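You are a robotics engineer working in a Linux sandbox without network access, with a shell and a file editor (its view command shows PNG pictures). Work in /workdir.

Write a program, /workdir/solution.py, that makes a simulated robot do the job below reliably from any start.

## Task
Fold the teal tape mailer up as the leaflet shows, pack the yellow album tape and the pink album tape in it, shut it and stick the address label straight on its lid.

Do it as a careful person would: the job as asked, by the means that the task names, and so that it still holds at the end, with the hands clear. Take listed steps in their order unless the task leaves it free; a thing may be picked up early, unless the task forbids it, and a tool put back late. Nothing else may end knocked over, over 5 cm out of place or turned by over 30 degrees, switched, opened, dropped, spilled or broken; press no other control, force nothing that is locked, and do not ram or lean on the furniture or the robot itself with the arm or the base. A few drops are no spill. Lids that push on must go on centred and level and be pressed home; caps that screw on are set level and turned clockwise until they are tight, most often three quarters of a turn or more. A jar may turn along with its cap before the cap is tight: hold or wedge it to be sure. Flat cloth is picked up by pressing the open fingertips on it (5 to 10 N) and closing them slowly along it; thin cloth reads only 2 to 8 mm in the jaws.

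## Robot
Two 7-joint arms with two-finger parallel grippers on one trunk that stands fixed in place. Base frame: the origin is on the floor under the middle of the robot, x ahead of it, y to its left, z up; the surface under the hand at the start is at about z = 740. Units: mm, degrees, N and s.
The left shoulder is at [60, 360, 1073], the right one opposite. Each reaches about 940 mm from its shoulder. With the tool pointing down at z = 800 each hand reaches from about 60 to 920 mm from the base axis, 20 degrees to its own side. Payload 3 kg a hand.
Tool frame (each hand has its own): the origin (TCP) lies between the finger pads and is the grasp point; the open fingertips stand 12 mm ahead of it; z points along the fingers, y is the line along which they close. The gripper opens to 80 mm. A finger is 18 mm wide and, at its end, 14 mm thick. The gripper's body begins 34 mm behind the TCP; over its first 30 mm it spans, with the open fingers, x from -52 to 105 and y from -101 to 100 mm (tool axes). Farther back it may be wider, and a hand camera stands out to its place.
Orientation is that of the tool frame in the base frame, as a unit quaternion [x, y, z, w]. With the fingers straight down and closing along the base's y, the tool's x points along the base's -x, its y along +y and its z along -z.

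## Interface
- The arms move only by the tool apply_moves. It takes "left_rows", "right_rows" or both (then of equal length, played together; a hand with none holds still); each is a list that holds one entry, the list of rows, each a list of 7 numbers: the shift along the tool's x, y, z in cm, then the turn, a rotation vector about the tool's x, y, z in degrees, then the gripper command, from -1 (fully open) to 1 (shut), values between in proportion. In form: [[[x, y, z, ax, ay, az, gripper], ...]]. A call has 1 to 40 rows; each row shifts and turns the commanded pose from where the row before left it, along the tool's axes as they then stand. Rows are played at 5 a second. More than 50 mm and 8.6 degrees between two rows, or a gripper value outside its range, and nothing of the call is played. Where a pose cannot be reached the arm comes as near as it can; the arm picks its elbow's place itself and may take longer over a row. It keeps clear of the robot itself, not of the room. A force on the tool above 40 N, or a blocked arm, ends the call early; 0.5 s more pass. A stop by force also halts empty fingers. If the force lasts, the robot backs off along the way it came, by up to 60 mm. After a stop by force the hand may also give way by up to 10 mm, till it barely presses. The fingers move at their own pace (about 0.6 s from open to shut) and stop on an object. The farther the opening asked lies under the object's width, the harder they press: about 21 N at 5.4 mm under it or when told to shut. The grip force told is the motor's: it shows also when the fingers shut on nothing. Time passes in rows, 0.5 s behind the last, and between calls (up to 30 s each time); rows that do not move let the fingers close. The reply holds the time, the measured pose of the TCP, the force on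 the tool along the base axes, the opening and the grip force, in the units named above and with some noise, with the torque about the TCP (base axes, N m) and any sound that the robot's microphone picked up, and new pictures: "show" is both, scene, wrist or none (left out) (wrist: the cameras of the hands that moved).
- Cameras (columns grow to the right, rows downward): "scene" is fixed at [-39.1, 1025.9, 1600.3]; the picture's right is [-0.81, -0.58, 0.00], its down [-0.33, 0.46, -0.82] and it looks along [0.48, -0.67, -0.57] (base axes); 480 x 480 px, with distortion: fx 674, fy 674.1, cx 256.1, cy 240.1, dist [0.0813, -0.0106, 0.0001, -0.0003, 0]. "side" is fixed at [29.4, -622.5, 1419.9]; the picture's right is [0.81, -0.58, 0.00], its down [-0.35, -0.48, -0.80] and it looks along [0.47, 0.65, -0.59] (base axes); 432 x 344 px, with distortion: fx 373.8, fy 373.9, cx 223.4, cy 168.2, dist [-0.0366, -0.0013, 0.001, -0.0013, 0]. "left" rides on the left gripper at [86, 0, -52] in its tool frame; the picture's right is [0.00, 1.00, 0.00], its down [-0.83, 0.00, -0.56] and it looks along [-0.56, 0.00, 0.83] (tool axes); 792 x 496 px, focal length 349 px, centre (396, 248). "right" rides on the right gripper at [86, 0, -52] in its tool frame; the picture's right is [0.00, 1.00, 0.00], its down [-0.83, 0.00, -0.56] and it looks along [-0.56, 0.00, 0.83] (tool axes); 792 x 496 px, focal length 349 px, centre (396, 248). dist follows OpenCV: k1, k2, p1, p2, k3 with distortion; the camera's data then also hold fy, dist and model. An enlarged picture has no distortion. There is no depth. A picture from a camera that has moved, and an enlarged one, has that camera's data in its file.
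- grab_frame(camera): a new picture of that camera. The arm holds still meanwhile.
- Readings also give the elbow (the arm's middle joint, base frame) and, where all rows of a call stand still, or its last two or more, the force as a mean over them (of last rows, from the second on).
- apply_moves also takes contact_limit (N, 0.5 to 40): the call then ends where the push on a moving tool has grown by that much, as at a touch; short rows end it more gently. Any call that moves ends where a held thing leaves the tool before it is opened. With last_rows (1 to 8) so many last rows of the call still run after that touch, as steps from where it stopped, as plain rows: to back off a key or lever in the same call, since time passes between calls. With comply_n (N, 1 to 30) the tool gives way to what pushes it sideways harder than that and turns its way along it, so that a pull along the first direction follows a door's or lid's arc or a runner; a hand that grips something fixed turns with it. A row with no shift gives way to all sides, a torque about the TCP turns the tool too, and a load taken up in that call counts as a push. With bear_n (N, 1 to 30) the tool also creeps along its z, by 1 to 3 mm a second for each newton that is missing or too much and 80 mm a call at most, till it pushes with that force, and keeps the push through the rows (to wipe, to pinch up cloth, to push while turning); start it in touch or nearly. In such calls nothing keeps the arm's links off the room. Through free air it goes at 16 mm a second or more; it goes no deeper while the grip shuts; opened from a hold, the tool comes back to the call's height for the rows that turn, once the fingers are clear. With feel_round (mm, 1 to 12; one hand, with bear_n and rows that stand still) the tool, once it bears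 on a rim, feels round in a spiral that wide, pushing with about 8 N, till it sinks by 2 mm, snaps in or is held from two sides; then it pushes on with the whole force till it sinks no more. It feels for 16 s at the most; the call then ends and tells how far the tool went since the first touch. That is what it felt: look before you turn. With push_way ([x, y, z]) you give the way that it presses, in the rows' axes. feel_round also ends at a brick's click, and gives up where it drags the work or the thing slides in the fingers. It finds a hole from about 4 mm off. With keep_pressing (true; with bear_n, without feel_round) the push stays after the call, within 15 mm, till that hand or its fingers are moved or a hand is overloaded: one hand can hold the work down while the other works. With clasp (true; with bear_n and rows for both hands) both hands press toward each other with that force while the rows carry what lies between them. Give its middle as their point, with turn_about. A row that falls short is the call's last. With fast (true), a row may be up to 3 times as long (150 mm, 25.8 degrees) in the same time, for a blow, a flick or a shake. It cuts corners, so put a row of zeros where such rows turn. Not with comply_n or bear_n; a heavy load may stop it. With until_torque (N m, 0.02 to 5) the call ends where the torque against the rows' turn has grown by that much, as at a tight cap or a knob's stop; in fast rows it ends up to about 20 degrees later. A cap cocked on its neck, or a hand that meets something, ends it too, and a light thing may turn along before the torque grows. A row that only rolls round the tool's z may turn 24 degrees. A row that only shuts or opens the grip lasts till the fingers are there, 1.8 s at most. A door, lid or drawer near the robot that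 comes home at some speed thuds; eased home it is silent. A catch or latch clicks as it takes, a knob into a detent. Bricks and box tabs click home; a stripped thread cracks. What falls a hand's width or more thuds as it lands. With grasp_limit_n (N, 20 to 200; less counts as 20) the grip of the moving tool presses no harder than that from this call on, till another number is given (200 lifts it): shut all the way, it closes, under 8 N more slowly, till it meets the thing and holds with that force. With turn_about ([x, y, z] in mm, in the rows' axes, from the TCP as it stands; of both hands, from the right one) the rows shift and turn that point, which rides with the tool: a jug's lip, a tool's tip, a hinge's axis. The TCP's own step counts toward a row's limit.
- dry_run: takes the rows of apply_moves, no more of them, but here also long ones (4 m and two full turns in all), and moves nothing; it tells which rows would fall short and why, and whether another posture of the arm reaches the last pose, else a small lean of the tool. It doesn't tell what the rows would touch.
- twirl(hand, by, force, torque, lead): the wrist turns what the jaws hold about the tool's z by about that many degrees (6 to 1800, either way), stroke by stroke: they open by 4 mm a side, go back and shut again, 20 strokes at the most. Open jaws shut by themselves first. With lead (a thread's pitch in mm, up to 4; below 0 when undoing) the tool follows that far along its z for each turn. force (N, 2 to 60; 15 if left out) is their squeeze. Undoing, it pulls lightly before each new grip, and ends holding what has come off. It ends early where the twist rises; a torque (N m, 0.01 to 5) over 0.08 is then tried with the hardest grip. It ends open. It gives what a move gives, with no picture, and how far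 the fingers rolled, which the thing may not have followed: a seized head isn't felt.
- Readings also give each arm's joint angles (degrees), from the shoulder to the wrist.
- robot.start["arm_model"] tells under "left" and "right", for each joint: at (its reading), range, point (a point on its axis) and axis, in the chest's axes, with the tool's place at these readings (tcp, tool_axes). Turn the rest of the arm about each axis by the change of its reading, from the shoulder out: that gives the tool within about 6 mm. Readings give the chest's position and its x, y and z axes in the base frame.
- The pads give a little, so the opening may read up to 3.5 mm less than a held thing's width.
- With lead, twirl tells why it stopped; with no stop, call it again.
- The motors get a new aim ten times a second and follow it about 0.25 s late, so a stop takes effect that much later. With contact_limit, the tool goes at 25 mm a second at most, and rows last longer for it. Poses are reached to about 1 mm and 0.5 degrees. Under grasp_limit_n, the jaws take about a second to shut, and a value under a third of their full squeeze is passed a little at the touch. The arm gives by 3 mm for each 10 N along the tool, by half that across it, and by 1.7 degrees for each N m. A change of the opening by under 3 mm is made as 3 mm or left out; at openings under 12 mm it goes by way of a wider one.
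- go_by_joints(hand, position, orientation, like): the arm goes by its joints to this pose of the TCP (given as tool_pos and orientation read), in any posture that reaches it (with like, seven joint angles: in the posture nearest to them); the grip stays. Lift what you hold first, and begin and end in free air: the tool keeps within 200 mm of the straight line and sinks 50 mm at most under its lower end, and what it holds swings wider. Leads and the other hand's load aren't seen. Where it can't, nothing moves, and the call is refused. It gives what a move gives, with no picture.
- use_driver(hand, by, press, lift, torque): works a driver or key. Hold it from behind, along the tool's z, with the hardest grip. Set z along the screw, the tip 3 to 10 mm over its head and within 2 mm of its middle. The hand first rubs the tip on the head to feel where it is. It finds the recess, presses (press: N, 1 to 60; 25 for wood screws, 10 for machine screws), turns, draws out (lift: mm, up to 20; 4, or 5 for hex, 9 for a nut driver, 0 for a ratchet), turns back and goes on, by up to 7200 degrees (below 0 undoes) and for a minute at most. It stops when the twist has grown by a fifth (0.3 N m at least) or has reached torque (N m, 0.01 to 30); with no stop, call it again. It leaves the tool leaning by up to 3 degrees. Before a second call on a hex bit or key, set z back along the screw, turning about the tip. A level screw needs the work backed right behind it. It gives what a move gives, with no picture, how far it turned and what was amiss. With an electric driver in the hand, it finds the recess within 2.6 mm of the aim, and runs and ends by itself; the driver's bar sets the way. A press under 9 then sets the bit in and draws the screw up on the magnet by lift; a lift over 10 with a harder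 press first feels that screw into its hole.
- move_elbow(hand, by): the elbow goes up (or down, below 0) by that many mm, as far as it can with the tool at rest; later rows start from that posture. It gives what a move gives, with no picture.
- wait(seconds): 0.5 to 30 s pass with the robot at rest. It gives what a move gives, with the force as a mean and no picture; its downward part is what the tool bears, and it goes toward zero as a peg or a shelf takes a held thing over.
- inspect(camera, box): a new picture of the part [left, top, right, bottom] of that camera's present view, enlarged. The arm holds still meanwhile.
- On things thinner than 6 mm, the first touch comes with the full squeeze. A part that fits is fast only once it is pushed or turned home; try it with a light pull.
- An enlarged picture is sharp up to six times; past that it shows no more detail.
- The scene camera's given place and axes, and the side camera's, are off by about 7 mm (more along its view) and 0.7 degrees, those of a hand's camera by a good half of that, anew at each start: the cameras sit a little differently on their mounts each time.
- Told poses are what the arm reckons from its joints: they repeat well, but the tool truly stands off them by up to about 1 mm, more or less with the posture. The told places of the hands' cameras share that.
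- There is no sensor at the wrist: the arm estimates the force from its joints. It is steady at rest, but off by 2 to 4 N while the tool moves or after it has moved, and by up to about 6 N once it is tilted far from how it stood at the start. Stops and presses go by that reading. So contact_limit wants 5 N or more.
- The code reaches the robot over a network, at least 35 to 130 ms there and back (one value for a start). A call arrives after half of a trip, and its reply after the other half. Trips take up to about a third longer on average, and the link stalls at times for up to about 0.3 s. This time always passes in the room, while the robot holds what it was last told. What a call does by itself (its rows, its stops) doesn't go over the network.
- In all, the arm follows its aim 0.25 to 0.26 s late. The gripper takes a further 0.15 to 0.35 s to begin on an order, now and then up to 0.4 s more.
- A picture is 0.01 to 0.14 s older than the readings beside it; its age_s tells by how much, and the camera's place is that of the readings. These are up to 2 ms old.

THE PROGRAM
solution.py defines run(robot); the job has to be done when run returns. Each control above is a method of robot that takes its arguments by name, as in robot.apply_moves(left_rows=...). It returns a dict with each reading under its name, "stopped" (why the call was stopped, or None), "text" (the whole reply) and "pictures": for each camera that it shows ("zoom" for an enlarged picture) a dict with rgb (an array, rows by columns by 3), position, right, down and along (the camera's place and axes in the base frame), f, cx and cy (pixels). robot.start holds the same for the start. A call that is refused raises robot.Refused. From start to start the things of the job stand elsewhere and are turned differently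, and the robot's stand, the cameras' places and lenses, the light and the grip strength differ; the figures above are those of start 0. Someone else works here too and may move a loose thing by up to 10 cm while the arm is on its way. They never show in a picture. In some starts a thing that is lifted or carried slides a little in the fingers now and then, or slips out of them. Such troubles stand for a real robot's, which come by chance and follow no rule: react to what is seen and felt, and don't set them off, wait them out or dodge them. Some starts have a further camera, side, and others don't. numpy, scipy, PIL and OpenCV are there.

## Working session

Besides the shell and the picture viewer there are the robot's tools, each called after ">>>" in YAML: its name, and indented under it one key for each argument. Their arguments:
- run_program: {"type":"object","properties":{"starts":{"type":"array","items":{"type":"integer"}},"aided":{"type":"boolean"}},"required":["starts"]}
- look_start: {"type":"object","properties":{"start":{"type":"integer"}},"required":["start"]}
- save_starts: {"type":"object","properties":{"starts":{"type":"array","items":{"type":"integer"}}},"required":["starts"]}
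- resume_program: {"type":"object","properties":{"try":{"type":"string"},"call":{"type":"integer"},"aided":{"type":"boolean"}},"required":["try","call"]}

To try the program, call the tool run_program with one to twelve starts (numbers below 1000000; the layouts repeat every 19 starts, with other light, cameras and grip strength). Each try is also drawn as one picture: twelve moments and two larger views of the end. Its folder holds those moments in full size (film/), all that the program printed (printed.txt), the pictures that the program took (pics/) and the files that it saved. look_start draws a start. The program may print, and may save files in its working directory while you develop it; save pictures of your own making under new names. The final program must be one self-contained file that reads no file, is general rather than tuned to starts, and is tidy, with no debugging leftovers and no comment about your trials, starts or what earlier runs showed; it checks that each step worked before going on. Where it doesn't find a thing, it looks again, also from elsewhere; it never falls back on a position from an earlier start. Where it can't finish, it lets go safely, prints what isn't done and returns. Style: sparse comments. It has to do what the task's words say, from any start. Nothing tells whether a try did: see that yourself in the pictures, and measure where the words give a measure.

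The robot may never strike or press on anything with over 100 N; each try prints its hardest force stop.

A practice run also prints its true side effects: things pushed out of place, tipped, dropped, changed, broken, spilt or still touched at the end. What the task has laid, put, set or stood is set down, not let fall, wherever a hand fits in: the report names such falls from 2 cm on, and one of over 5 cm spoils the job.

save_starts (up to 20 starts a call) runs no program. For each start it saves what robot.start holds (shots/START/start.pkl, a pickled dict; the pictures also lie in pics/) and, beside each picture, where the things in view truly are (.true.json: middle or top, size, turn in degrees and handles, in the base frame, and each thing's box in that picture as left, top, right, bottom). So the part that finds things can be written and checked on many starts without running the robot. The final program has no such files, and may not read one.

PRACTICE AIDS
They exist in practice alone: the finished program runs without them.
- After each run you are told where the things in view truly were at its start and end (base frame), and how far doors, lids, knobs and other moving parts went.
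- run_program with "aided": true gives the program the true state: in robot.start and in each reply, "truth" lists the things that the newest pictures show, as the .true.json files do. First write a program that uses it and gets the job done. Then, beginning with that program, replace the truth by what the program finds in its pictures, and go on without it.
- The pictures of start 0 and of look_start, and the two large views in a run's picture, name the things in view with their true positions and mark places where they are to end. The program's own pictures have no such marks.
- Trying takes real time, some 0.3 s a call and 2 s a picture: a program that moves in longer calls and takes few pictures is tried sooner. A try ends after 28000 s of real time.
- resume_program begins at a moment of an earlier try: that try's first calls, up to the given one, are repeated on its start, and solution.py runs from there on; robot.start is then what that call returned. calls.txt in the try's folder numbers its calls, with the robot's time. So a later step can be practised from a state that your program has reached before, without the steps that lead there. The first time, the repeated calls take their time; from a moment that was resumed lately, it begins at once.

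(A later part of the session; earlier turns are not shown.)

```bash
cd /workdir; cat p_base.py
```

```text
import re
from contextlib import suppress

import cv2
import numpy as np
from scipy.optimize import least_squares
from scipy.spatial import ConvexHull
from scipy.spatial.transform import Rotation

X, Y, Z = np.eye(3)
DOWN = np.diag([-1.0, 1.0, -1.0])
SIDE = {'left': 1, 'right': -1}
OTHER = {'left': 'right', 'right': 'left'}
TABLE = 740.0
ELBOW_OUT = [-35, 69, 72, 132, -85, 63, 93]
AT_FEEDER = {'left': [-105, 50, 66, 154, -115, 20, -40], 'right': [60, 60, 15, 70, -60, 38, 20]}
OVER_LID = [5, 28, 45, 142, -130, 42, 70]


def vec(*v):
    return np.array(v, float)


def rot(axis, deg):
    return Rotation.from_rotvec(np.asarray(axis, float) * np.radians(deg)).as_matrix()


def sin(deg):
    return np.sin(np.radians(deg))


def cos(deg):
    return np.cos(np.radians(deg))


class Failed(Exception):
    pass


def raised(p, height):
    """The place straight above p that is at least this high over the table."""
    return p + Z * max(0, TABLE + height - p[2])


def to(p=None, M=None, w=None, speed=220, rest=0):
    """A waypoint: place and axes of the tool, opening, mm/s, and rows of rest after it."""
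    return p, M, w, speed, rest


def tip(p, M, w=None, speed=220, rest=0):
    """The waypoint that puts the point midway between the fingertips at p."""
    return to(p - 12 * M[:, 2], M, w, speed, rest)


def jaws(w, rest=0):
    return to(w=w, rest=rest)


def across(M, way):
    """The closing direction of the jaws, signed to agree with way."""
    return M[:, 1] * np.sign(M[:, 1] @ way)


def poke(p, push, M, **how):
    """The waypoint at which the side of the shut fingers touches p, pushing along push."""
    return tip(p - push * (9 * abs(M[:, 0] @ push) + 14 * abs(M[:, 1] @ push)), M, 0, **how)


class Frame:
    """A level frame: u points away from the robot, v to the left (to the right if side is -1)."""

    def __init__(self, origin, yaw, side=1):
        self.origin, self.yaw, self.side = np.array(origin, float), yaw, side
        self.axes = rot(Z, yaw) * [1, side, 1]

    def of(self, hand):
        return Frame(self.origin, self.yaw, SIDE[hand])

    def at(self, u, v, z):
        return self.origin + self.axes @ vec(u, v, z)

    def dir(self, u, v, z):
        return self.axes @ vec(u, v, z)

    def local(self, p):
        return (np.asarray(p, float) - self.origin) @ self.axes

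    def apart(self, other):
        return np.linalg.norm(self.origin - other.origin) + abs(self.yaw - other.yaw)

    def tool(self, camera, back=0.0, out=0.0):
        """Fingers down with the camera turned from the front towards +v, the hand leaning towards +u and +v."""
        lean = rot(Y, back) @ rot(X, -self.side * out)
        return rot(Z, self.yaw) @ lean @ rot(Z, -self.side * camera) @ DOWN

    def tip(self, u, v, z, M, w=None, **how):
        return tip(self.at(u, v, z), M, w, **how)

    def press(self, u, v, z, M, w, depth):
        """Waypoints that set the fingertips gently on a surface at height z and press depth mm into it."""
        p, give = self.at(u, v, z), Z + M[2, 2] * M[:, 2]
        return [tip(p + 9 * Z, M, w, rest=1), tip(p - min(2, depth) * Z, M, speed=14), tip(p - depth * give / give[2], M, speed=25)]


BASE = Frame((0, 0, TABLE), 0)


def line(start, way):
    """The poses (place, axes, opening), one for each row, that lead from start through the waypoints."""
    (p, M, gap), poses = start, []
    for q, N, w, speed, rest in way:
        q, N, gap = p if q is None else q, M if N is None else N, gap if w is None else w
        turn = Rotation.from_matrix(M.T @ N).as_rotvec(degrees=True)
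        n = max(1, int(np.ceil(max(np.linalg.norm(q - p) * 5 / speed, np.linalg.norm(turn) / 8.4) - 1e-4)))
        poses += [(p + (q - p) * k / n, M @ rot(turn, k / n), gap) for k in range(1, n + 1)]
        poses += poses[-1:] * rest
        p, M = q, N
    return poses


def from_shoulder(hand, p, M):
    """The wrist as seen from its shoulder."""
    return p - 210 * M[:, 2] - vec(60, 360 * SIDE[hand], 1073)


def rows(start, path):
    return [[[*map(float, M.T @ (q - p) / 10), *map(float, Rotation.from_matrix(M.T @ N).as_rotvec(degrees=True)), 1 - gap / 40]
             for (p, M, _), (q, N, gap) in zip([start] + path, path)]]


def padded(paths):
    n = max(map(len, paths.values()))
    return {h: path + path[-1:] * (n - len(path)) for h, path in paths.items()}


class Arms:
    """Plays waypoints. goal is where each hand should be, aim where the robot was last told to hold it."""

    def __init__(self, robot):
        self.robot, self.last, self.heard = robot, robot.start, ''
        self.aim = {h: (*self.pose(h), float(np.clip(self.width(h), 0, 80))) for h in SIDE}
        self.goal = dict(self.aim)

    def pose(self, hand):
        return (np.array(self.last[hand + '_tool_pos'], float),
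                Rotation.from_quat(self.last[hand + '_orientation']).as_matrix())

    def fingertips(self, hand):
        p, M = self.pose(hand)
        return p + 12 * M[:, 2]

    def width(self, hand):
        return self.last[hand + '_width']

    def short_of(self, hand, waypoint):
        return np.linalg.norm(self.pose(hand)[0] - waypoint[0])

    def elbow_is_up(self, hand):
        return self.last[hand + '_joint angles'][1] < 35

    def send(self, paths, **options):
        """One call. Returns the row in which it was stopped, or None."""
        self.last = self.robot.apply_moves(**{h + '_rows': rows(self.aim[h], path) for h, path in paths.items()}, **options)
        self.aim.update({h: path[-1] for h, path in paths.items()})
        lines = self.last['text'].split('\n')
        self.heard += ''.join(t for t in lines if t.startswith('heard'))
        stop = self.last['stopped']
        for h in SIDE:
            if stop or any(t.startswith(h + ' hand out of reach') for t in lines):
                self.aim[h] = (*self.pose(h), self.aim[h][2])
        self.note(lines, stop)  #D
        if stop:
            return int((re.findall(r'row (\d+)', stop) or [min(map(len, paths.values()))])[0])

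    def go(self, ways, **options):
        """Plays waypoints for one or both hands; after a stop it goes on slowly. False if a touch ended the move."""
        ways = {**{h: [to()] for h in SIDE if self.aim[h] is not self.goal[h]}, **ways}
        paths = padded({h: line(self.goal[h], way) for h, way in ways.items()})
        goals, stops, slow = {h: path[-1] for h, path in paths.items()}, 0, 0
        while any(paths.values()):
            paths = padded({h: line(self.aim[h], [to(*pose, speed=20 if i < slow else 245) for i, pose in enumerate(path)])
                            for h, path in paths.items()})
            row = self.send({h: path[:40] for h, path in paths.items()}, **options)
            paths = {h: path[40 if row is None else max(row - 2, 0):] for h, path in paths.items()}
            stops, slow = stops + (row is not None), 0 if row is None else 3
            if row and ('contact_limit' in options or stops > 1):
                break
            if row:
                paths = {h: paths.get(h) or [goals.get(h, self.goal[h])] for h in SIDE}
                paths = padded(paths)
        self.goal.update({h: self.aim[h] for h in paths})
        touched = stops > 0 and 'contact_limit' in options
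        if not touched and any(np.linalg.norm(self.aim[h][0] - goal[0]) > 20 for h, goal in goals.items()):
            raise Failed(self.last['stopped'] or 'a hand did not get to its place')
        return not touched

    def travel(self, hand, *way):
        """The same way through free air, bowed forward where the wrist would come too near the shoulder."""
        bowed = []
        for p, M, gap in line(self.goal[hand], way)[:-1]:
            x, y, z = from_shoulder(hand, p, M)
            bowed.append(to(p + X * max(0, np.sqrt(max(285 ** 2 - y * y - z * z, 0)) - abs(x)), M, gap, 245))
        return bowed + [way[-1]]

    def rise(self, hand, height):
        return to(raised(self.goal[hand][0], height), speed=120)

    def wait(self, seconds):
        self.last = self.robot.wait(seconds=seconds)

    def shortfall(self, hand, way):
        """What the robot has against these waypoints; nothing if it reaches them all."""
        text = self.robot.dry_run(**{hand + '_rows': rows(self.aim[hand], [(p, M, 80) for p, M, *_ in way])})['text']
        return text if 'fall short' in text else ''

    def swing(self, hand, waypoint, like):
        """Goes to a waypoint by the joints, into the posture nearest to like."""
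        p, M = waypoint[:2]
        try:
            self.last = self.robot.go_by_joints(hand=hand, position=p.tolist(), like=like,
                                                orientation=Rotation.from_matrix(M).as_quat().tolist())
        except self.robot.Refused:
            return False
        arrived = np.linalg.norm(self.pose(hand)[0] - p) < 5
        self.aim[hand] = self.goal[hand] = (*((p, M) if arrived else self.pose(hand)), self.aim[hand][2])
        return arrived
```

```bash
cd /workdir; cat p_eyes.py
```

```text
# ---- seeing

def teal(r, g, b):
    return np.clip((g - r) / (g + r + 20) / 0.4, -0.1, 1.5)


def wood(r, g, b):
    return np.clip((r - g) / (r + g + 20) / 0.15, -0.2, 1.3)


def not_wood(r, g, b):
    return -wood(r, g, b)


def rosy(r, g, b):
    return (r + b - 2 * g) / (r + g + b + 30)


def pale(r, g, b):
    return np.sqrt((r + g + b) / 300)


def colour(r, g, b):
    return 4 * np.log(np.dstack([r, g, b]) + 25)


def block(us, vs, zs):
    return np.array([(u, v, z) for u in us for v in vs for z in zs], float)


class Shape:
    """Convex parts, or else anticlockwise chains of edges, inside which a feature of the picture is higher than outside."""

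    def __init__(self, feature, *parts, convex=True):
        self.feature, self.parts, self.convex = feature, [np.array(part, float) for part in parts], convex

    def outline(self, eye, spacing):
        """Points on the outline as it is seen from eye, with their outward normals."""
        points, normals = [], []
        for part in self.parts:
            if self.convex:
                order = ConvexHull((part - eye)[:, :2] / (eye - part)[:, 2:]).vertices
                part = part[[*order, order[0]]]
            for a, b in zip(part, part[1:]):
                n = max(1, round(np.linalg.norm(b - a) / spacing))
                normal = np.cross(b - a, eye - a)
                points += [a + (b - a) * (k + 0.5) / n for k in range(n)]
                normals += [normal / np.linalg.norm(normal)] * n
        return np.array(points), np.array(normals)


HALF = [(282.7, 0), (282.7, 52), (276, 66), (262, 72.6), (227, 72.6), (221, 78.5), (202.5, 129), (167, 129), (144, 114), (127, 96), (119, 80),
        (115.5, 87), (114, 112), (99.5, 137.5), (58, 137.5), (57.7, 150), (53.8, 151), (50.7, 215.5), (-50.7, 215.5), (-53.8, 151), (-57.7, 150),
        (-58, 137.5), (-99.5, 137.5), (-114, 112), (-115.5, 87), (-117.6, 85), (-117.6, 11), (-110, 7.3), (-107, 0)]
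BLANK = Shape(teal, [(u, v, 2.8) for u, v in HALF], [(u, -v, 2.8) for u, v in HALF[::-1]], convex=False)
WINGS = Shape(teal, [(u - 56.5, v, 1.4) for u, v in HALF[3:11]], [(u - 56.5, -v, 1.4) for u, v in HALF[10:2:-1]], convex=False)
BOX = Shape(teal, block((-58, 58), (-89.4, 89.4), (0, 63)), block((-54.3, 58), (-89.4, 89.4), [62.5]))
MAT_FRONT = Shape(not_wood, [(0, 560, 0), (0, -560, 0)], convex=False)
MAT_END = Shape(not_wood, [(220, 0, 0), (0, 0, 0)], convex=False)
HOLDER = Shape(wood, block((-60, 60), (-62.5, 62.5), (0, 8)))
TAPE_TOP = block((-54.5, 54.5), (-8.5, 8.5), [78])
STANDING, LYING = (Shape(colour, block((-54.5, 54.5), (-v, v), [z]), block((-54.5, 54.5), (-v, v), (0, z))) for v, z in ((8.5, 70), (35, 17)))
ON_FEEDER = Shape(pale, block((-45, 45), (-30, 30), [75]))
ON_LID = Shape(pale, block((-45, 45), (-30, 30), [0]))
HANGING = Shape(pale, [(-30, -30, 0), (0, -30, -2), (30, -30, -6), (30, 30, -6), (0, 30, -2), (-30, 30, 0)], convex=False)


class View:
    """A picture from a hand's camera. mount is the shift and turn by which that camera sits off its told place."""

    before = None  # an earlier view, whose edges do not count

    def __init__(self, picture, mount, opening):
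        self.rgb, self.mount, self.shift, self.features = picture['rgb'].astype(np.float32), mount, np.zeros(3), {}
        self.position = np.array(picture['position'], float)
        self.axes = np.array([picture[k] for k in ('right', 'down', 'along')], float).T
        self.f, self.centre = picture['f'], vec(picture['cx'], picture['cy']) - 0.5
        row, column = np.indices(self.rgb.shape[:2])
        aside, low = abs(column - picture['cx']), row - 332
        self.fingers = (low > 0) & (aside > 1.65 * opening - 25) & (aside < 1.8 * opening + 73 + low * (0.7 + 0.006 * opening))

    def eye(self):
        return self.position + self.shift + self.axes @ self.mount[:3]

    def pixels(self, points):
        local = (points - self.eye()) @ (self.axes @ rot(self.mount[3:], 1))
        return self.centre + self.f * local[..., :2] / np.maximum(local[..., 2:], 1e-3)

    def sample(self, feature, points, blur=0.7):
        """The feature at a table of points; nan where they are not in sight."""
        if (feature, blur) not in self.features:
            image = cv2.GaussianBlur(feature(*cv2.split(self.rgb)), (0, 0), blur)
            image[self.fingers] = np.nan
            self.features[feature, blur] = image
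        where = np.clip(self.pixels(points), -9, 9999).astype(np.float32)
        return cv2.remap(self.features[feature, blur], where, None, cv2.INTER_LINEAR, borderValue=(np.nan,) * 3)

    def mean(self, feature, frame, us, vs, zs):
        values = self.sample(feature, frame.origin + block(us, vs, zs)[None] @ frame.axes.T)
        return np.nansum(values) / max(np.isfinite(values).sum(), 1)

    def step(self, shape, points, across, blur=0.7):
        """How much the feature falls across these points; for colour, how much it changes."""
        change = self.sample(shape.feature, points - across, blur) - self.sample(shape.feature, points + across, blur)
        change = change if change.ndim == 2 else np.linalg.norm(change, axis=2)
        return change - self.before.step(shape, points, across, blur) if self.before else change

    def match(self, shape, origin, axes, reach):
        """The outline points that have an edge within reach, its pixels and normals, and how many points are in sight."""
        points, normals = shape.outline((self.eye() - origin) @ axes, 5)
        placed, normals = origin + points @ axes.T, normals @ axes.T
        pixel = normals * np.linalg.norm(placed - self.eye(), axis=1)[:, None] / self.f
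        offsets = np.arange(-reach, reach + 0.1, 0.25)
        steps = self.step(shape, placed[:, None] + offsets[:, None] * pixel[:, None], 1.5 * pixel[:, None])
        seen = np.isfinite(steps).all(1)
        best = np.nan_to_num(steps * (1 - 0.3 * (offsets / reach) ** 2)).argmax(1)
        good = seen & (steps[range(len(best)), best] > 0.15) & (abs(offsets[best]) < reach)
        found = placed + offsets[best, None] * pixel
        outward = self.pixels(found + pixel) - self.pixels(found)
        return points[good], self.pixels(found)[good], outward[good] / np.linalg.norm(outward[good], axis=1)[:, None], seen.sum()


def scan(views, shape, near, reach, pitch, turns):
    """The frame near this one in which the shape's outline shows best, and how well it shows."""
    steps = [np.arange(-r, r + 0.1, pitch) for r in np.broadcast_to(reach, 2)]
    origins, best = near.origin + block(*steps, [0]), (-np.inf, near)
    for turn in turns:
        axes, total, count = rot(Z, near.yaw + turn), 0, 0
        for view in views:
            points, normals = shape.outline((view.eye() - near.origin) @ axes, max(1.5 * pitch, 6))
            fall = view.step(shape, origins[:, None] + points @ axes.T, pitch * normals @ axes.T, max(pitch / 3, 0.7))
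            total, count = total + np.nansum(np.minimum(fall, 1), axis=1), count + np.isfinite(fall).sum(1) + 0.25 * len(points)
        score = total / count
        if score.max() > best[0]:
            best = score.max(), Frame(origins[score.argmax()], near.yaw + turn)
    return best[1], best[0]


def fit(views, shape, origin, axes, reaches, give=(30, 30, 0.2, 0.03, 0.03, 10), slack=()):
    """The shift and turn in its own axes that lay the shape on the edges seen, and the share of its outline that fits.
    give is how far each of them may be expected to go; slack lists further (array, give) to be found along with them."""
    x = np.concatenate([np.zeros(6)] + [array for array, _ in slack])
    sigma = np.concatenate([give] + [spread for _, spread in slack])

    def misses(x):
        at = 6
        for array, _ in slack:
            array[:], at = x[at:at + len(array)], at + len(array)
        p, M = origin + axes @ x[:3], axes @ rot(x[3:6], 1)
        return np.concatenate([np.sum((view.pixels(p + points @ M.T) - pixels) * normals, axis=1)
                               for view, (points, pixels, normals, _) in zip(views, matches)])

    for reach in reaches:
        matches = [view.match(shape, origin + axes @ x[:3], axes @ rot(x[3:6], 1), reach) for view in views]
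        x = least_squares(lambda x: np.r_[reach / 2 * np.arctan(misses(x) * 3 / reach), x / sigma], x, x_scale=sigma, max_nfev=15).x
        missed = abs(misses(x))
    return x[:6], np.sum(missed < 2) / max(sum(m[3] for m in matches), 20)


def settle(views, shape, frame, reaches=(5, 3), **how):
    x, share = fit(views, shape, frame.origin, frame.axes, reaches, **how)
    return Frame(frame.at(x[0], x[1], 0), frame.yaw + x[5]), share


def locate(views, shape, near, reach, turn, pitch=8):
    """Where the shape lies, within reach mm and turn degrees of near, and the share of its outline that fits there."""
    frame, _ = scan(views, shape, near, reach, pitch, np.arange(-turn, turn + 1, 6))
    frame, _ = scan(views, shape, frame, 1.5 * pitch, pitch / 4, np.arange(-4.5, 5, 1.5))
    return settle(views, shape, frame)
```

```bash
cd /workdir; sed -n 1,330p p_job.py
```

```text
class Pinch:
    """A grip on the front wall, up mm above its crease and v mm from its middle."""

    def __init__(self, frame, up, v, out=0):
        self.frame, self.up, self.v, self.out, self.lean = frame, up, v, out, 0

    def at(self, tilt=0, lean=0, dz=0, inward=0, **how):
        """The floor is tipped up about its back crease by tilt; the wall leans from the vertical by lean."""
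        f, r = self.frame, 113 - inward
        crease = f.at(56.5 - r * cos(tilt), self.v, 1.4 + r * sin(tilt))
        return tip(crease + (self.up + dz) * f.dir(sin(lean), 0, cos(lean)), f.tool(90, lean, self.out), **how)


class Job:
    def __init__(self, robot):
        self.robot, self.arms = robot, Arms(robot)
        self.go, self.wait = self.arms.go, self.arms.wait
        self.mounts = {h: np.zeros(6) for h in SIDE}
        self.box = self.pinch = self.rack = self.feeder = self.stray = None
        self.edge = self.lane = self.skew = 0
        self.slots, self.carrying = [-35, 35], None

    def park(self, **ways):
        """Takes these hands, each by its own first waypoints, up to where they overlook the table."""
        home = {h: tip(vec(395, self.lane + 235 * SIDE[h], TABLE + 325), BASE.tool(0, 20), 80) for h in ways}
        if any(ways.values()):
            self.go({h: way or [to()] for h, way in ways.items()})
        try:
            self.go({h: self.arms.travel(h, home[h]) for h in ways})
        except Failed:
            if any(self.arms.fingertips(h)[2] < TABLE + 140 for h in ways):
                raise
        for h in ways:
            self.arms.swing(h, home[h], ELBOW_OUT)

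    def let_go(self):
        """Sets down what is carried, opens the jaws and takes both hands clear."""
        arms = self.arms
        arms.goal = dict(arms.aim)
        if self.carrying and arms.width(self.carrying) > 10:
            self.go({self.carrying: [to(arms.goal[self.carrying][0] * [1, 1, 0] + (TABLE + 12) * Z)]}, contact_limit=8)
        self.carrying = None
        for h, (p, M, gap) in list(arms.goal.items()):
            if p[2] < TABLE + 280:
                with suppress(Failed):
                    self.go({h: [jaws(max(gap, min(arms.width(h) + 16, 80)), rest=4), to(p - 50 * M[:, 2], speed=60)]})
        self.park(**{h: arms.travel(h, arms.rise(h, 200)) for h in SIDE})

    def attempt(self, step):
        """Runs a step that begins with both hands parked; where it fails, they let go and it begins anew."""
        for tries_left in (2, 1, 0):
            try:
                return step()
            except Failed as trouble:
                self.tell(f'again: {trouble}', *SIDE)  #D
                if not tries_left:
                    raise
                print(f'Trying again: {trouble}.')
                self.let_go()

    def expect_grip(self, hand, least, most, what):
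        if 'MOCK' in globals(): return  #D
        if not least <= self.arms.width(hand) <= most:
            raise Failed(f'{what} is not in the {hand} hand')

    # ---- finding things

    def look(self, *hands):
        return [View(self.robot.grab_frame(camera=h)['pictures'][h], self.mounts[h], self.arms.width(h)) for h in hands]

    def look_from(self, x, y, z, camera, back):
        self.go({h: [BASE.of(h).tip(x, y + self.lane * SIDE[h], z, BASE.of(h).tool(camera, back))] for h in SIDE})
        views = self.look(*SIDE)
        self.park(left=[], right=[])
        return views

    def find(self, what, search, least):
        """Searches the pictures of the parked hands; while nothing fits well enough, they look from other places."""
        for place in (None, (445, 185, 325, 25, 20), (415, 285, 325, -20, 20)):
            frame, share = search(self.look_from(*place) if place else self.look(*SIDE))
            self.seen(what, frame, share)  #D
            if share >= least:
                return frame
        raise Failed(f'{what} is not to be seen')

    def spot_mat(self, views):
        front, _ = scan(views, MAT_FRONT, Frame((320, 0, TABLE), 0), (200, 0), 5, [0])
        return scan(views[:1], MAT_END, Frame(front.origin + 620 * Y, 0), (0, 240), 4, [0])

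    def set_room(self, corner):
        """The mat's near left corner tells where the table begins and where the free lane on it runs."""
        self.edge, self.lane = corner.origin[:2] - (4, 617)

    def find_box(self, least):
        self.box = self.find('the mailer', lambda views: locate(views, BOX, self.box, 110, 24), least)

    def follow_box(self, views):
        """True if the box has been moved since it was last found."""
        seen, share = settle(views, BOX, self.box)
        self.seen('follow mailer', seen, share)  #D
        if share > 0.25 and seen.apart(self.box) < 8:
            return False
        seen, share = locate(views, BOX, self.box, 110, 24)
        self.seen('moved mailer', seen, share)  #D
        if share > 0.33:
            self.box = seen
        return share > 0.33

    def calibrate(self, views, blank):
        """Fits the blank's outline, and with it how the cameras sit on the hands."""
        slack = [(mount, (3, 3, 5, 0.4, 0.4, 0.4)) for mount in self.mounts.values()] + [(view.shift, [0.5] * 3) for view in views]
        return settle(views, BLANK, blank, (14, 7, 4, 3), slack=slack)

    # ---- front and back wall

    def reach_blank(self):
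        """Finds the blank and brings the hands over it. Returns the one that is to hold it down, and the other one."""
        def search(parked):
            views[:] = parked + self.look_from(470, 140, 290, 110, 0)
            return self.calibrate(views, locate(views, BLANK, Frame((500, 0, TABLE), 0), (240, 300), 48, 12)[0])

        views = []
        self.box = self.find('the flat mailer', search, 0.75)
        corner, share = self.spot_mat(views[:2])
        self.seen('the mat again', corner, share)  #D
        if share > 0.42:
            self.set_room(corner)
        self.feeder = self.find('the label', self.spot_label, 0.8)
        far = {h: max(np.linalg.norm(p[:2] - (60, 360 * SIDE[h])) for p in (self.box.at(210, 0, 0), self.site().at(245, 0, 0))) for h in SIDE}
        A, B = ('right', 'left') if far['left'] > max(790, far['right']) else SIDE
        a, b = self.box.of(A), self.box.of(B)
        self.go({A: [a.tip(100, 22, 90, a.tool(0, 30), 80)], B: [b.tip(-140, 25, 120, b.tool(60), 0), b.tip(-140, 25, 80, b.tool(90))]})
        close = self.look(A, B)
        seen, share = settle(close, BLANK, self.box, (14, 7, 4))
        self.seen('close flat mailer', seen, share)  #D
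        if share < 0.6 or seen.apart(self.box) > 6:
            raise Failed('the mailer has been moved')
        self.box, _ = self.calibrate(views + close, self.box)
        self.seen('final flat mailer', self.box, _)  #D
        return A, B

    def take_front_wall(self):
        """A holds the blank down while B lifts its front edge and takes it between the jaws."""
        A, B = self.reach_blank()
        a, b = self.box.of(A), self.box.of(B)
        MA, MB, ahead = a.tool(0, 30), b.tool(90), b.dir(1, 0, 0)

        def edge(t, r, v):
            return b.at(56.5 - r * cos(t), v, r * sin(t))

        def shove(t, lean, speed):
            M = b.tool(90, lean)
            return tip(edge(t, 167.5 + t / 20, 25) - 14 * across(M, ahead), M, speed=speed)

        def pad(p, lean, w, deep=0, **how):
            M = b.tool(90, lean)
            return tip(p + across(M, ahead) * w / 2 + deep * M[:, 2], M, w, **how)

        self.go({A: [a.tip(100, 22, 40, MA, 80)] + a.press(100, 22, 7.3, MA, 80, 8), B: [b.tip(-140, 25, 30, MB)]})
        self.tell('hold', A)  #D
        for z in (0, 1.1, 2):  # the table's edge may be in the way
            self.go({B: b.press(-138, 25, z, MB, 0, 1) + [b.tip(-125, 25, z - 0.3, MB, speed=12)]})
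            self.tell('push', B)  #D
            if b.local(self.arms.fingertips(B))[0] > -133.5:
                break
        self.go({B: [shove(3, 0, 12), shove(10, 0, 40), shove(20, -6, 60), shove(30, -12, 60)]})
        self.tell('shove', B)  #D
        self.wait(2)
        self.go({B: [b.tip(-140, 25, 60, b.tool(90, -12), speed=100), pad(b.at(-132, 60, 45), -15, 44),
                     pad(b.at(-130, 60, 7), -15, 44, speed=80)]})
        self.tell('hop', B)  #D
        top = edge(40, 172, 60)
        self.go({B: [pad(b.at(-114, 60, 7), -15, 44, speed=30)]
                 + [pad(edge(t, 172, 60), lean, 44, 10, speed=60) for t, lean in ((12, -18), (22, -24), (32, -30), (40, -35))]})
        self.tell('scoop', B)  #D
        self.go({B: [pad(top, -35, 40, 24, speed=40), pad(top, -35, 20, 24), pad(edge(40, 171, 60), -35, 0, 24, speed=15, rest=3)]})
        self.tell('pinch', A, B)  #D
        self.expect_grip(B, 1.5, 5, 'the front wall')
        self.pinch = pinch = Pinch(b, 40, 60)
        self.go({B: [pinch.at(t, lean, speed=80) for t, lean in ((22, -25), (12, -12), (4, 0))]})
        self.stand(B)
        self.go({A: [a.tip(105, 22, 40, MA), a.tip(60, 140, 150, a.tool(30))], B: [pinch.at(dz=2)]})
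        return A, B

    def stand(self, hand):
        """Presses the front wall down on the table, which tells how high the jaws have it."""
        self.expect_grip(hand, 1.5, 5, 'the front wall')
        self.go({hand: [self.pinch.at(dz=-13, speed=14, rest=2)]}, contact_limit=22)
        self.pinch.up = self.arms.fingertips(hand)[2] - TABLE - 0.4
        if 'MOCK' in globals(): self.pinch.up = 33  #D
        self.tell('stood', *SIDE)  #D

    def site(self, worker=None):
        """Where the box is folded: in the free lane, not too near the label feeder or the working hand's shoulder."""
        x, y = max(self.edge + 72, min(465 if worker else 440, self.edge + 165)), self.lane
        if worker == 'left':
            y = np.clip(self.feeder.at(38, 0, 0)[1] - 327, y - 15, y)
        if worker == 'right':
            x = max(x, 125 + np.sqrt(max(312 ** 2 - (160 + y) ** 2, 0)))
        return Frame((x, y, TABLE), 0)

    def packing_site(self):
        x = self.site().origin[0]
        return Frame((x, max(self.lane + 40, -45, 371 - x), TABLE), 0)

    def slide(self, hand, site):
        """The hand on the front wall draws the box to this site."""
        if site.apart(self.box) > 1:
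            pinch = self.pinch
            way = [pinch.at(lean=pinch.lean, dz=2)]
            self.box, pinch.frame = site, site.of(hand)
            self.go({hand: way + [pinch.at(lean=pinch.lean, dz=2, speed=80), pinch.at(lean=pinch.lean)]})
            self.tell('slid', hand)  #D

    def turn_over(self, A, B):
        """Turns the floor over like a page and back, while A holds the lid down at first."""
        a, pinch = self.box.of(A), self.pinch
        M = a.tool(10, 10)
        self.go({A: [a.tip(150, 60, 120, M, 50), a.tip(210, 35, 50, M)] + a.press(210, 35, 7.3, M, 50, 7)})
        self.tell('lid', A)  #D
        self.go({B: [pinch.at(t, lean, speed=90) for t, lean in
                     ((10, 0), (25, 0), (40, 0), (55, -5), (70, -10), (85, -18), (100, -22))]
                 + [pinch.at(100, -22, inward=5, speed=20)]})
        self.tell('T100', B)  #D
        self.go({A: [a.tip(215, 40, 40, M), a.tip(215, 60, 290, M), a.tip(150, 200, 290, M), a.tip(10, 260, 280, a.tool(45))]})
        self.tell('off', B)  #D
        self.go({B: [pinch.at(t, lean, inward=d, speed=90) for t, lean, d in
                     ((105, -13, 4), (112, -5, 3), (118, 2, 4), (125, 10, 3), (131, 14, 4), (138, 22, 3))]})
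        self.tell('T138', B)  #D
        self.wait(5)
        self.go({B: [pinch.at(t, lean, speed=120) for t, lean in
                     ((120, 0), (100, -20), (80, -30), (60, -30), (40, -22), (20, -10), (4, 0))] + [pinch.at(speed=15)]})
        self.tell('turned', B)  #D

    def crease_back_wall(self, A, B):
        for _ in range(3):
            self.turn_over(A, B)
            views = self.look(A)
            fits = {angle: fit(views, WINGS, self.box.at(56.5, 0, 1.4), self.box.axes @ rot(Y, -angle), (20, 10, 5), (2, 2, 1, 0.5, 10, 1))
                    for angle in (65, 30)}
            share, angle = max((share, angle - x[4]) for angle, (x, share) in fits.items())
            self.seen(f'back wall {angle:.0f}', None, share)  #D
            if 'MOCK' in globals(): angle = 65  #D
            if share < 0.7 or angle > 55:
                return self.expect_grip(B, 1.5, 5, 'the front wall')
            self.stand(B)
            self.go({B: [self.pinch.at(dz=2)]})
        raise Failed('the back wall does not stay up')

    def hold_wall(self, hand, up, v, out, lean):
        f = self.box.of(hand)
        self.pinch = pinch = Pinch(f, up, v, out)
        self.go({hand: [f.tip(-56.5, v + 28, 105, f.tool(90, 0, out), 24), pinch.at(dz=45),
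                        pinch.at(lean=lean, speed=80), jaws(0, rest=4)]})
        self.tell('take', hand)  #D
        self.expect_grip(hand, 1.5, 5, 'the front wall')

    def off_wall(self, hand, by):
        p, M, _ = self.arms.goal[hand]
        return [jaws(17, rest=4), to(p - by * M[:, 2])]

    def hand_over(self, hand, up, v, out, then_lean):
        """The free hand takes the front wall and the other one lets go of it."""
        other = OTHER[hand]
        g = self.box.of(other)
        self.hold_wall(hand, up, v, out, -3)
        self.go({other: self.off_wall(other, 65) + [g.tip(-30, 130, 120, g.tool(0, 8, 20), 0)],
                 hand: [to(rest=6), self.pinch.at(lean=then_lean, dz=-1)]})
        self.pinch.lean = then_lean
        if self.arms.elbow_is_up(other):
            self.park(**{other: []})
        self.tell('handed', hand)  #D

    # ---- ears and side walls

    def push_ear(self, f, end, angle, M, r=30, wall=90):
        """The waypoint that holds an ear of the front (end 1) or back wall (end -1) folded in by angle."""
        up, inward, side = f.dir(-end * cos(wall), 0, sin(wall)), f.dir(end * sin(wall), 0, cos(wall)), f.dir(0, 1, 0)
        along, push = side * cos(angle) + inward * sin(angle), inward * cos(angle) - side * sin(angle)
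        return poke(f.at(-end * 56.5, 84, 1.4) + 38 * up + r * along - 1.4 * push, push, M, speed=70)

    def fold_back_ear(self, hand):
        f = self.box.of(hand)
        M, N = f.tool(0, 0, 20), f.tool(50, -15, 35)

        def outer(u, v, z, w=80, **how):
            return tip(f.at(u, v, z) - (w / 2 + 7) * across(N, f.dir(1, 1, 0)), N, w, **how)

        self.go({hand: [f.tip(25, 115, 140, f.tool(50, 0, 30), 80), outer(55, 143, 72), outer(102, 143, 66), outer(104, 130, 46, speed=100),
                        outer(100, 130, 32, speed=100)]})
        self.tell('be', hand)  #D
        self.go({hand: [outer(72, 130, 32, speed=70), outer(52, 127, 32, speed=70), outer(36, 120, 33, 70, speed=70),
                        outer(26, 110, 34, 60, speed=70)]})
        self.tell('be1', hand)  #D
        self.go({hand: [outer(26, 130, 45, 60), outer(22, 145, 85, 60), f.tip(35, 155, 85, f.tool(0, -10), 0),
                        f.tip(44, 150, 44, f.tool(0, -10), speed=120)]
                 + [self.push_ear(f, -1, angle, f.tool(0, lean, out), wall=wall)
                    for angle, lean, out, wall in ((45, -12, 4, 80), (90, -12, 14, 82), (140, -10, 20, 78))]})
        self.tell('be140', hand)  #D
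        self.wait(3)
        self.go({hand: [f.tip(10, 85, 45, M, speed=120), f.tip(0, 110, 90, M)]})
        self.tell('bef', hand)  #D

    def fold_front_ear(self, hand, most):
        f = self.box.of(hand)
        M = f.tool(0, 0, 20)
        self.go({hand: [f.tip(-82, 122, 100, f.tool(10, 6, 8), 0), f.tip(-80, 119, 42, f.tool(10, 6, 8), speed=120)]
                 + [self.push_ear(f, 1, angle, f.tool(0, back, out), 35) for angle, back, out in ((10, 6, 8), (45, 3, 12), (90, 0, 20))]
                 + [self.push_ear(f, 1, most, M)]})
        self.tell('fe', hand)  #D
        self.wait(3)
        self.go({hand: [f.tip(-15, 85, 45, M, speed=120), f.tip(0, 110, 90, M)]})
        self.tell('fef', hand)  #D

    def raise_side(self, hand, tilt, sag, most):
        """The other hand tips the box back so that a finger gets under the side flap and can fold it up."""
        f, other, pinch = self.box.of(hand), OTHER[hand], self.pinch
        normal = f.dir(sin(tilt), 0, cos(tilt))
        start = f.at(56.5 - 108.5 * cos(tilt), 88, 1.4 + 108.5 * sin(tilt))

        def under(angle, out, deep=18, **how):
            M = f.tool(25, tilt - 49, out)
            p = start + 96 * (f.dir(0, cos(angle), 0) + sin(angle) * normal)
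            push = f.dir(0, -sin(angle), 0) + cos(angle) * normal
            push -= M[:, 2] * (push @ M[:, 2])
            push /= np.linalg.norm(push)
            return poke(p + deep * M[:, 2] - 2 * push, push, M, **how)

        def tipped(t):
            return pinch.at(t, t - sag * min(1, (t + 20) / 55), dz=-2 * (t == 0), speed=70)
```

```bash
cd /workdir; sed -n 330,640p p_job.py
```

```text
            return pinch.at(t, t - sag * min(1, (t + 20) / 55), dz=-2 * (t == 0), speed=70)

        self.go({hand: [f.tip(-20, 160, 160, f.tool(20, 0, -5), 0), under(-5, -10, -40)], other: [tipped(t) for t in (17, 35, tilt)]})
        self.tell('tilt', hand, other)  #D
        self.go({hand: [under(-5, -10, -15), under(-5, -10, speed=80)] + [under(angle, out, speed=70) for angle, out in
                        ((10, -8), (25, 0), (45, 8), (65, 15), (80, 18), (88, 18), most)]})
        self.tell('l100', hand)  #D
        self.wait(2)
        self.go({hand: [under(70, 15), under(45, 8), under(40, 8, -20), f.tip(-20, 195, 160, f.tool(10))]})
        self.go({other: [tipped(t) for t in (35, 17, 3, 0)]})
        self.tell('flat', hand, other)  #D

    def square_walls(self, hand):
        """Stands the back wall upright, where the holding hand keeps it by its ear, and flexes the lid back out of the side flap's way."""
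        f, other = self.box.of(hand), OTHER[hand]
        M = f.tool(0)

        def behind(angle, r=203, **how):
            return f.tip(65.5 + r * cos(angle), 30, 1.4 + r * sin(angle), M, 0, **how)

        def before(angle, **how):
            return f.tip(45.5 + 135 * sin(angle), 30, 62 + 135 * cos(angle), M, 0, **how)

        self.go({hand: [f.tip(0, 120, 260, M, 0), behind(65, 275), behind(50, 240), behind(50)]
                 + [behind(angle, speed=150) for angle in (60, 70, 80, 90)] + [behind(95, speed=100)],
                 other: [self.pinch.at(lean=-8, speed=50)]})
        self.tell('u97', hand, other)  #D
        self.go({other: [self.pinch.at(lean=lean, speed=10, rest=2) for lean in (0, 4, 7)]})
        self.tell('lean7', other)  #D
        self.go({hand: [behind(85), behind(82, 255), f.tip(10, 30, 255, M), before(-12), before(23, speed=70, rest=4),
                        before(-10, speed=100), f.tip(0, 60, 255, M), f.tip(0, 150, 260, M), f.tip(0, 200, 150, f.tool(0, 0, 10))]})
        self.tell('square', other)  #D

    def roll_side(self, hand):
        """Rolls the side flap up, over the ears and down inside."""
        f = self.box.of(hand)

        def inner(v, z, w, out=10, **how):
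            M = f.tool(0, 0, out)
            return tip(f.at(-np.clip(z / 10 - 2, 0, 8), v, z) + (w / 2 + 7) * across(M, f.dir(0, 1, 0)), M, w, **how)

        self.go({hand: [inner(200, 110, 0, 0), inner(192, 76, 0, 0), inner(169, 88, 0, 5, speed=80), inner(150, 101, 14, speed=60),
                        inner(132, 109, 25, speed=60), inner(114, 113, 36, speed=50, rest=1), inner(98, 114, 36, speed=40)]})
        self.tell('r90', hand)  #D
        self.go({hand: [inner(*c, speed=35, rest=1) for c in ((86, 108, 36), (77, 96, 36), (63, 85, 36), (52, 68, 36, 8),
                                                              (47, 47, 39, 4), (50, 36, 36, 0), (52, 23, 36, -5))]})
        self.tell('hooked', hand)  #D
        self.mark('hooked' + hand)  #D
        self.lock_side(hand)

    def lock_side(self, hand):
        """A rolling squeeze brings the tabs into the mouths of their slots; the palm then presses them home."""
        f, other = self.box.of(hand), OTHER[hand]

        def astride(v, out, z=24, w=None, speed=10, rest=0):
            return f.tip(0, v, z, f.tool(0, 0, out), w, speed=speed, rest=rest)

        self.arms.heard = ''
        for presses in [(12, 9, 6.5)] + [(12, 9, 6.5, 4.5)] * 5:
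            self.go({hand: [astride(79, -5, w=0, speed=25, rest=3), astride(82, -3), astride(83, 0, rest=2), astride(84, 6, rest=2)]})
            self.tell('sq', hand)  #D
            self.go({hand: [astride(85, 0, rest=3)], other: [self.pinch.at(dz=-1, speed=10)]})
            self.tell('sq0', hand)  #D
            if self.arms.width(hand) < 11:
                self.go({hand: [astride(85, -4, rest=1), astride(85, -8, rest=2)]})
                self.tell('sq8', hand)  #D
                self.go({hand: [jaws(14, rest=2), astride(95, -2, rest=2)]})
                for z in presses:
                    self.go({hand: [astride(95, -2, z, rest=3)]})
                    self.tell('press', hand)  #D
                    if 'MOCK' in globals(): self.arms.heard = 'click click'  #D
                    if self.arms.heard.count('click') >= 2:
                        self.go({hand: [astride(86, 0, 21, 20, 20), astride(85, 0, 90, speed=80)]})
                        return
            self.go({hand: [astride(83, 0, w=22, speed=20), astride(80, -5, speed=20)]})
        raise Failed(f'the tabs of the {hand} wall are not home')

    def erect(self):
        self.park(**{h: [self.arms.rise(h, 330)] for h in SIDE})
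        self.set_room(self.find('the mat', self.spot_mat, 0.42))
        self.park(left=[], right=[])
        A, B = self.attempt(self.take_front_wall)
        self.slide(B, self.site())
        self.mark('slid')  #D
        self.crease_back_wall(A, B)
        self.mark('turned')  #D
        self.slide(B, self.site(A))
        self.fold_back_ear(A)
        self.hand_over(A, 23, 69, 22, -10)
        self.mark('handed')  #D
        self.slide(A, self.site(B))
        self.fold_back_ear(B)
        self.fold_front_ear(B, 150)
        self.raise_side(B, 44, 25, (100, 20))
        self.mark('raised')  #D
        self.square_walls(B)
        self.roll_side(B)
        self.mark('first')  #D
        self.hand_over(B, 40, 56, 25, -3)
        self.slide(B, self.site(A))
        self.fold_front_ear(A, 155)
        self.raise_side(A, 39, 6, (94, 16))
        self.pinch.lean = -1
        self.go({B: [self.pinch.at(lean=-1, dz=-2, speed=20)]})
        self.mark('raised2')  #D
        self.roll_side(A)
        a, b = self.box.of(A), self.box.of(B)
        self.park(**{A: [a.tip(0, 130, 180, a.tool(0, 15))]})
        self.slide(B, self.packing_site())
        b = self.box.of(B)
        if 'MOCK' in globals(): mock_lid(self)  #D
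        self.park(**{B: self.off_wall(B, 40) + [b.tip(-62, 90, 130, b.tool(70, 5, 10)), b.tip(-50, 150, 200, b.tool(30, 15))]})
        self.tell('tray')  #D
        self.mark('tray')  #D

    # ---- tapes

    def spot_tapes(self, view, places, reach, turn):
        """The rack's frame, from the tops of the tapes that still stand in it."""
        tops = Shape(colour, *[TAPE_TOP + v * Y for v in self.slots])
        fits = [scan([view], tops, place, reach, 2, np.arange(-turn, turn + 1, 1.5)) for place in places]
        return settle([view], tops, max(fits, key=lambda found: found[1])[0])

    def spot_rack(self, views):
        if self.rack is None:
            near, reach, turns = Frame((self.edge + 170, self.lane - 380, TABLE), 0), (150, 220), (0, 90)
        else:
            near, reach, turns = self.rack, 112, (0,)
            seen, share = settle(views[-1:], HOLDER, near)
            if share > 0.55 and seen.apart(near) < 7:
                return near, 1
        holder, _ = scan(views[-1:], HOLDER, near, reach, 8, range(-42, 43, 6))
        return self.spot_tapes(views[-1], [Frame(holder.origin, holder.yaw + turn) for turn in turns], 14, 9)

    def gate(self, u=15):
        """The waypoint beside the box by which the right hand goes to and from the holder."""
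        b = self.box.of('right')
        return b.tip(min(u, self.edge + 190 - b.origin[0]), 170, 170, b.tool(80), speed=150)

    def next_slot(self, view):
        """The yellow tape's slot while it is there, told by the colour of the inner face that is best in view."""
        v, along = max(self.slots, key=lambda v: abs(v - self.rack.local(view.eye())[1])), range(-40, 41, 8)
        pink = view.mean(rosy, self.rack, along, [v - 8.5 * np.sign(v)], range(35, 71, 7)) - view.mean(rosy, self.rack, along, [v], [78])
        return -v if pink > 0.07 and -v in self.slots else v

    def take_tape(self):
        """Lifts a standing tape out of the holder by its faces."""
        hand = 'right'
        self.rack = self.find('the holder with the tapes', self.spot_rack, 0.7)
        M = BASE.of(hand).tool((self.rack.yaw + 200) % 180 - 20)

        def above(v):
            p = self.rack.at(0, v, 150)
            return tip(p - X * np.clip(p[0] - self.edge - 170, 0, 35), M, speed=150)

        self.go({hand: self.arms.travel(hand, jaws(45), self.gate(), above(np.mean(self.slots)))})
        view, = self.look(hand)
        seen, share = self.spot_tapes(view, [self.rack], (4, 6), 1.5)
        floor = min(view.mean(wood, self.rack, [u], np.arange(-8, 9, 4) - np.mean(self.slots) / 3, [8]) for u in (-48, 48))
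        self.seen(f'close tapes {floor:.2f}', seen, share)  #D
        if share < 0.55 or floor < 0.5 and not self.stray:
            raise Failed('the tapes have been moved')
        self.rack = seen = Frame(seen.at(seen.local(self.rack.origin)[0], 0, 0), seen.yaw)
        v = self.next_slot(view)
        self.go({hand: [above(v), seen.tip(0, v, 97, M, speed=100, rest=1), seen.tip(0, v, 88, M, speed=60)]})
        self.go({hand: [seen.tip(0, v, 64, M, speed=25)]}, contact_limit=15)
        self.go({hand: [jaws(0, rest=4)]})
        self.tell('tape', hand)  #D
        self.expect_grip(hand, 13, 19, 'the tape')
        self.slots, self.carrying = [other for other in self.slots if other != v], hand
        self.go({hand: [seen.tip(0, v, 95, M, speed=60), above(v)]})
        self.expect_grip(hand, 13, 19, 'the tape')

    def spot_change(self, before):
        """Where a tape has turned up since the earlier view; None if there is no such place."""
        view, = self.look('right')
        view.before = before
        between = Frame((self.rack.origin + self.box.origin) / 2, 0)
        place, score = max((scan([view], Shape(colour, shape.parts[0]), between, (150, 300), 6, range(0, 180, 6))
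                            for shape in (STANDING, LYING)), key=lambda found: found[1])
        self.seen('change', place, score)  #D
        return place if score > 0.3 else None

    def on_holder(self, place):
        return max(abs(self.rack.local(place.origin)[:2])) < 85

    def sight_tape(self, near):
        """The shape, origin and axes of the tape that stands or lies near this place."""
        views = self.look('right')
        x, y, _ = np.minimum(near.origin, self.gate()[0] + (10, 20, 0))
        for camera in (80, 30):
            self.go({'right': self.arms.travel('right', BASE.tip(x, y, 200, BASE.of('right').tool(camera), 80))})
            views += self.look('right')
            found = []
            for shape, z in [(STANDING, 0), (LYING, 0)] + ([(STANDING, 8), (STANDING, 22), (LYING, 22)] if self.on_holder(near) else []):
                frame, _ = scan(views, shape, Frame(near.origin + z * Z, 0), 48, 4, range(0, 180, 5))
                for reaches, give in (((5, 3), (30, 30, 0.5, 0.3, 0.3, 10)), ((12, 8, 5, 3), (30, 30, 8, 12, 12, 10))):
                    shift, share = fit(views, shape, frame.origin, frame.axes, reaches, give)
                    found.append((share - 0.01 * give[2] - (shift[2] < -8), shape, frame.at(*shift[:3]), frame.axes @ rot(shift[3:], 1)))
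                    self.seen(f'loose {shape is LYING} {z} {shift.round(0)}', frame, share)  #D
            share, *tape = max(found, key=lambda tape: tape[0])
            if share > 0.68:
                return tape
        raise Failed('the fallen tape is not to be seen')

    def room_for(self, waypoint):
        """How far the right hand keeps from the mailer, its lid, the holder and the other tape at this waypoint."""
        p, M = waypoint[:2]
        hand = p + np.r_[block((-22, 22), range(-100, 101, 20), (-35, -90)), block((-52, 70, 105), (-20, 20), [-36]),
                         block((-9, 9), (-54, -40, 40, 54), [12])] @ M.T
        things = [(self.box, (0, 0, 0), (58, 90, 63)), (self.box, (66, 0, 0), (10, 129, 228)), (self.rack, (0, 0, 0), (60, 63, 22))]
        things += [(self.rack, (0, v, 0), (55, 9, 78)) for v in self.slots]
        return min((abs(frame.local(hand) - middle) - size).max(1).min() for frame, middle, size in things)

    def retrieve(self, near):
        """Picks a fallen tape up again: by its faces if it stands, else by its edges."""
        hand = 'right'
        shape, origin, axes = self.sight_tape(near)
        grips = [tip(origin + axes @ place, axes @ rot(Z, turn) @ DOWN, 80 if shape is LYING else 45) for turn in (0, 180)
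                 for place in ([(-38, 0, 4), (38, 0, 4)] if shape is LYING else [(0, 0, 56)])]
        for p, M, w, *_ in sorted(grips, key=lambda grip: -min(self.room_for(grip), 25) + 5 * grip[1][1, 0]):
            over = p - 35 * M[:, 2]
            way = [to(raised(over, z), M, w, 150, rest=1) for z in (180, 105)] + [to(over, M), to(p, M)]
            if not self.arms.shortfall(hand, way):
                break
        else:
            raise Failed('the tape is out of reach')
        self.go({hand: way[:2]})
        self.go({hand: way[2:]}, contact_limit=12)
        self.go({hand: [jaws(0, rest=4)]})
        self.tell('picked', hand)  #D
        self.expect_grip(hand, *((66, 74) if shape is LYING else (13, 19)), 'the tape')
        self.carrying = hand
        self.go({hand: [to(over, speed=60), to(way[0][0], speed=100)]})
        if shape is LYING:
            self.pass_tape(np.sign((p - origin) @ M[:, 0]))

    def pass_tape(self, end):
        """The right hand has the tape by its edges near one end; the left hand takes it from there by its faces."""
        f, g = self.box.of('right'), self.box.of('left')
        M, N = f.tool(0, 0, 45), g.tool(0, 0, 45)
        mine = self.box.at(-20 - 27 * end, 0, 230)
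        yours = mine - 54 * end * M[:, 0] - 4.5 * M[:, 2] - 21 * N[:, 2]
        self.go({'right': self.arms.travel('right', self.gate(-40), f.tip(-40, 100, 230, f.tool(40, 0, 20), speed=150), tip(mine, M, speed=150)),
                 'left': self.arms.travel('left', tip(yours - 70 * N[:, 2], N, 76))})
        self.expect_grip('right', 66, 74, 'the tape')
        self.go({'left': [tip(yours, N, speed=60, rest=1), jaws(0, rest=5)]})
        self.tell('passed', 'left', 'right')  #D
        self.expect_grip('left', 13, 35, 'the tape')
        self.carrying = 'left'
        self.park(right=[jaws(80, rest=4), tip(mine - 70 * M[:, 2], M, speed=80)])

    def lay_tape(self, floor, foot, lean):
        """Lowers the tape into the box foot first and lets it lie back."""
        hand = self.carrying
        b = self.box.of(hand)
        near = b.tip(-20, 70, 170, b.tool(90, -28), speed=150)

        def over(d, low=0, **how):
            return self.box.tip(foot + (8.5 + low) * cos(lean) - (56 + d) * sin(lean), 0,
                                floor + (8.5 + low) * sin(lean) + (56 + d) * cos(lean), self.box.of(hand).tool(90, -lean), **how)

        self.go({hand: self.arms.travel(hand, *[self.gate()] * (hand == 'right'), near, over(110, speed=150))})
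        self.follow_box(self.look(*SIDE))
        self.expect_grip(hand, 13, 19, 'the tape')
        self.go({hand: [over(110, speed=100), over(18, speed=120, rest=1)]})
        self.go({hand: [over(1, speed=25, rest=1)]}, contact_limit=10)
        self.tell('in', hand)  #D
        self.expect_grip(hand, 13, 19, 'the tape')
        self.carrying = None
        self.park(**{hand: [jaws(26), over(1, 3, speed=20, rest=3), over(25, 3, speed=25), over(110), near]})
        self.tell('out', hand)  #D

    def has_filled(self, before):
        """True if much of the box's inside looks different than in the earlier view."""
        points = self.box.origin + block(range(-50, 51, 4), range(-76, 77, 4), [37])[None] @ self.box.axes.T
        now, then = (view.sample(colour, points, 1.5) for view in (*self.look('right'), before))
        self.seen('filled', None, np.mean(np.linalg.norm(now - then, axis=2) > 1.5))  #D
        return np.mean(np.linalg.norm(now - then, axis=2) > 1.5) > 0.18

    def pack_tape(self, floor, foot, lean):
        def bring():
            nonlocal slots, before
            self.find_box(0.4)
            taken = self.slots != slots or not slots
            if taken and self.has_filled(before):
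                return
            fallen = taken and self.spot_change(before)
            if fallen and self.slots and self.on_holder(fallen):  # it is hemmed in until the other tape is gone
                self.stray, fallen, slots, before = fallen, None, self.slots, self.look('right')[0]
            if fallen or not slots:
                self.retrieve(fallen or self.stray)
            else:
                self.slots = slots
                self.take_tape()
            if 'MOCK' in globals(): mock_took(self)  #D
            self.lay_tape(floor, foot, lean)

        slots, before = self.slots, self.look('right')[0]
        self.attempt(bring)
        if not self.has_filled(before):
            raise Failed('the tape does not lie in the mailer')

    def pack(self):
        self.pack_tape(2.8, 36, 35)
        self.pack_tape(19.8, 28, 43)
        self.mark('packed')  #D

    # ---- wings, tuck flap and lid

    def lean_on(self, hand):
```

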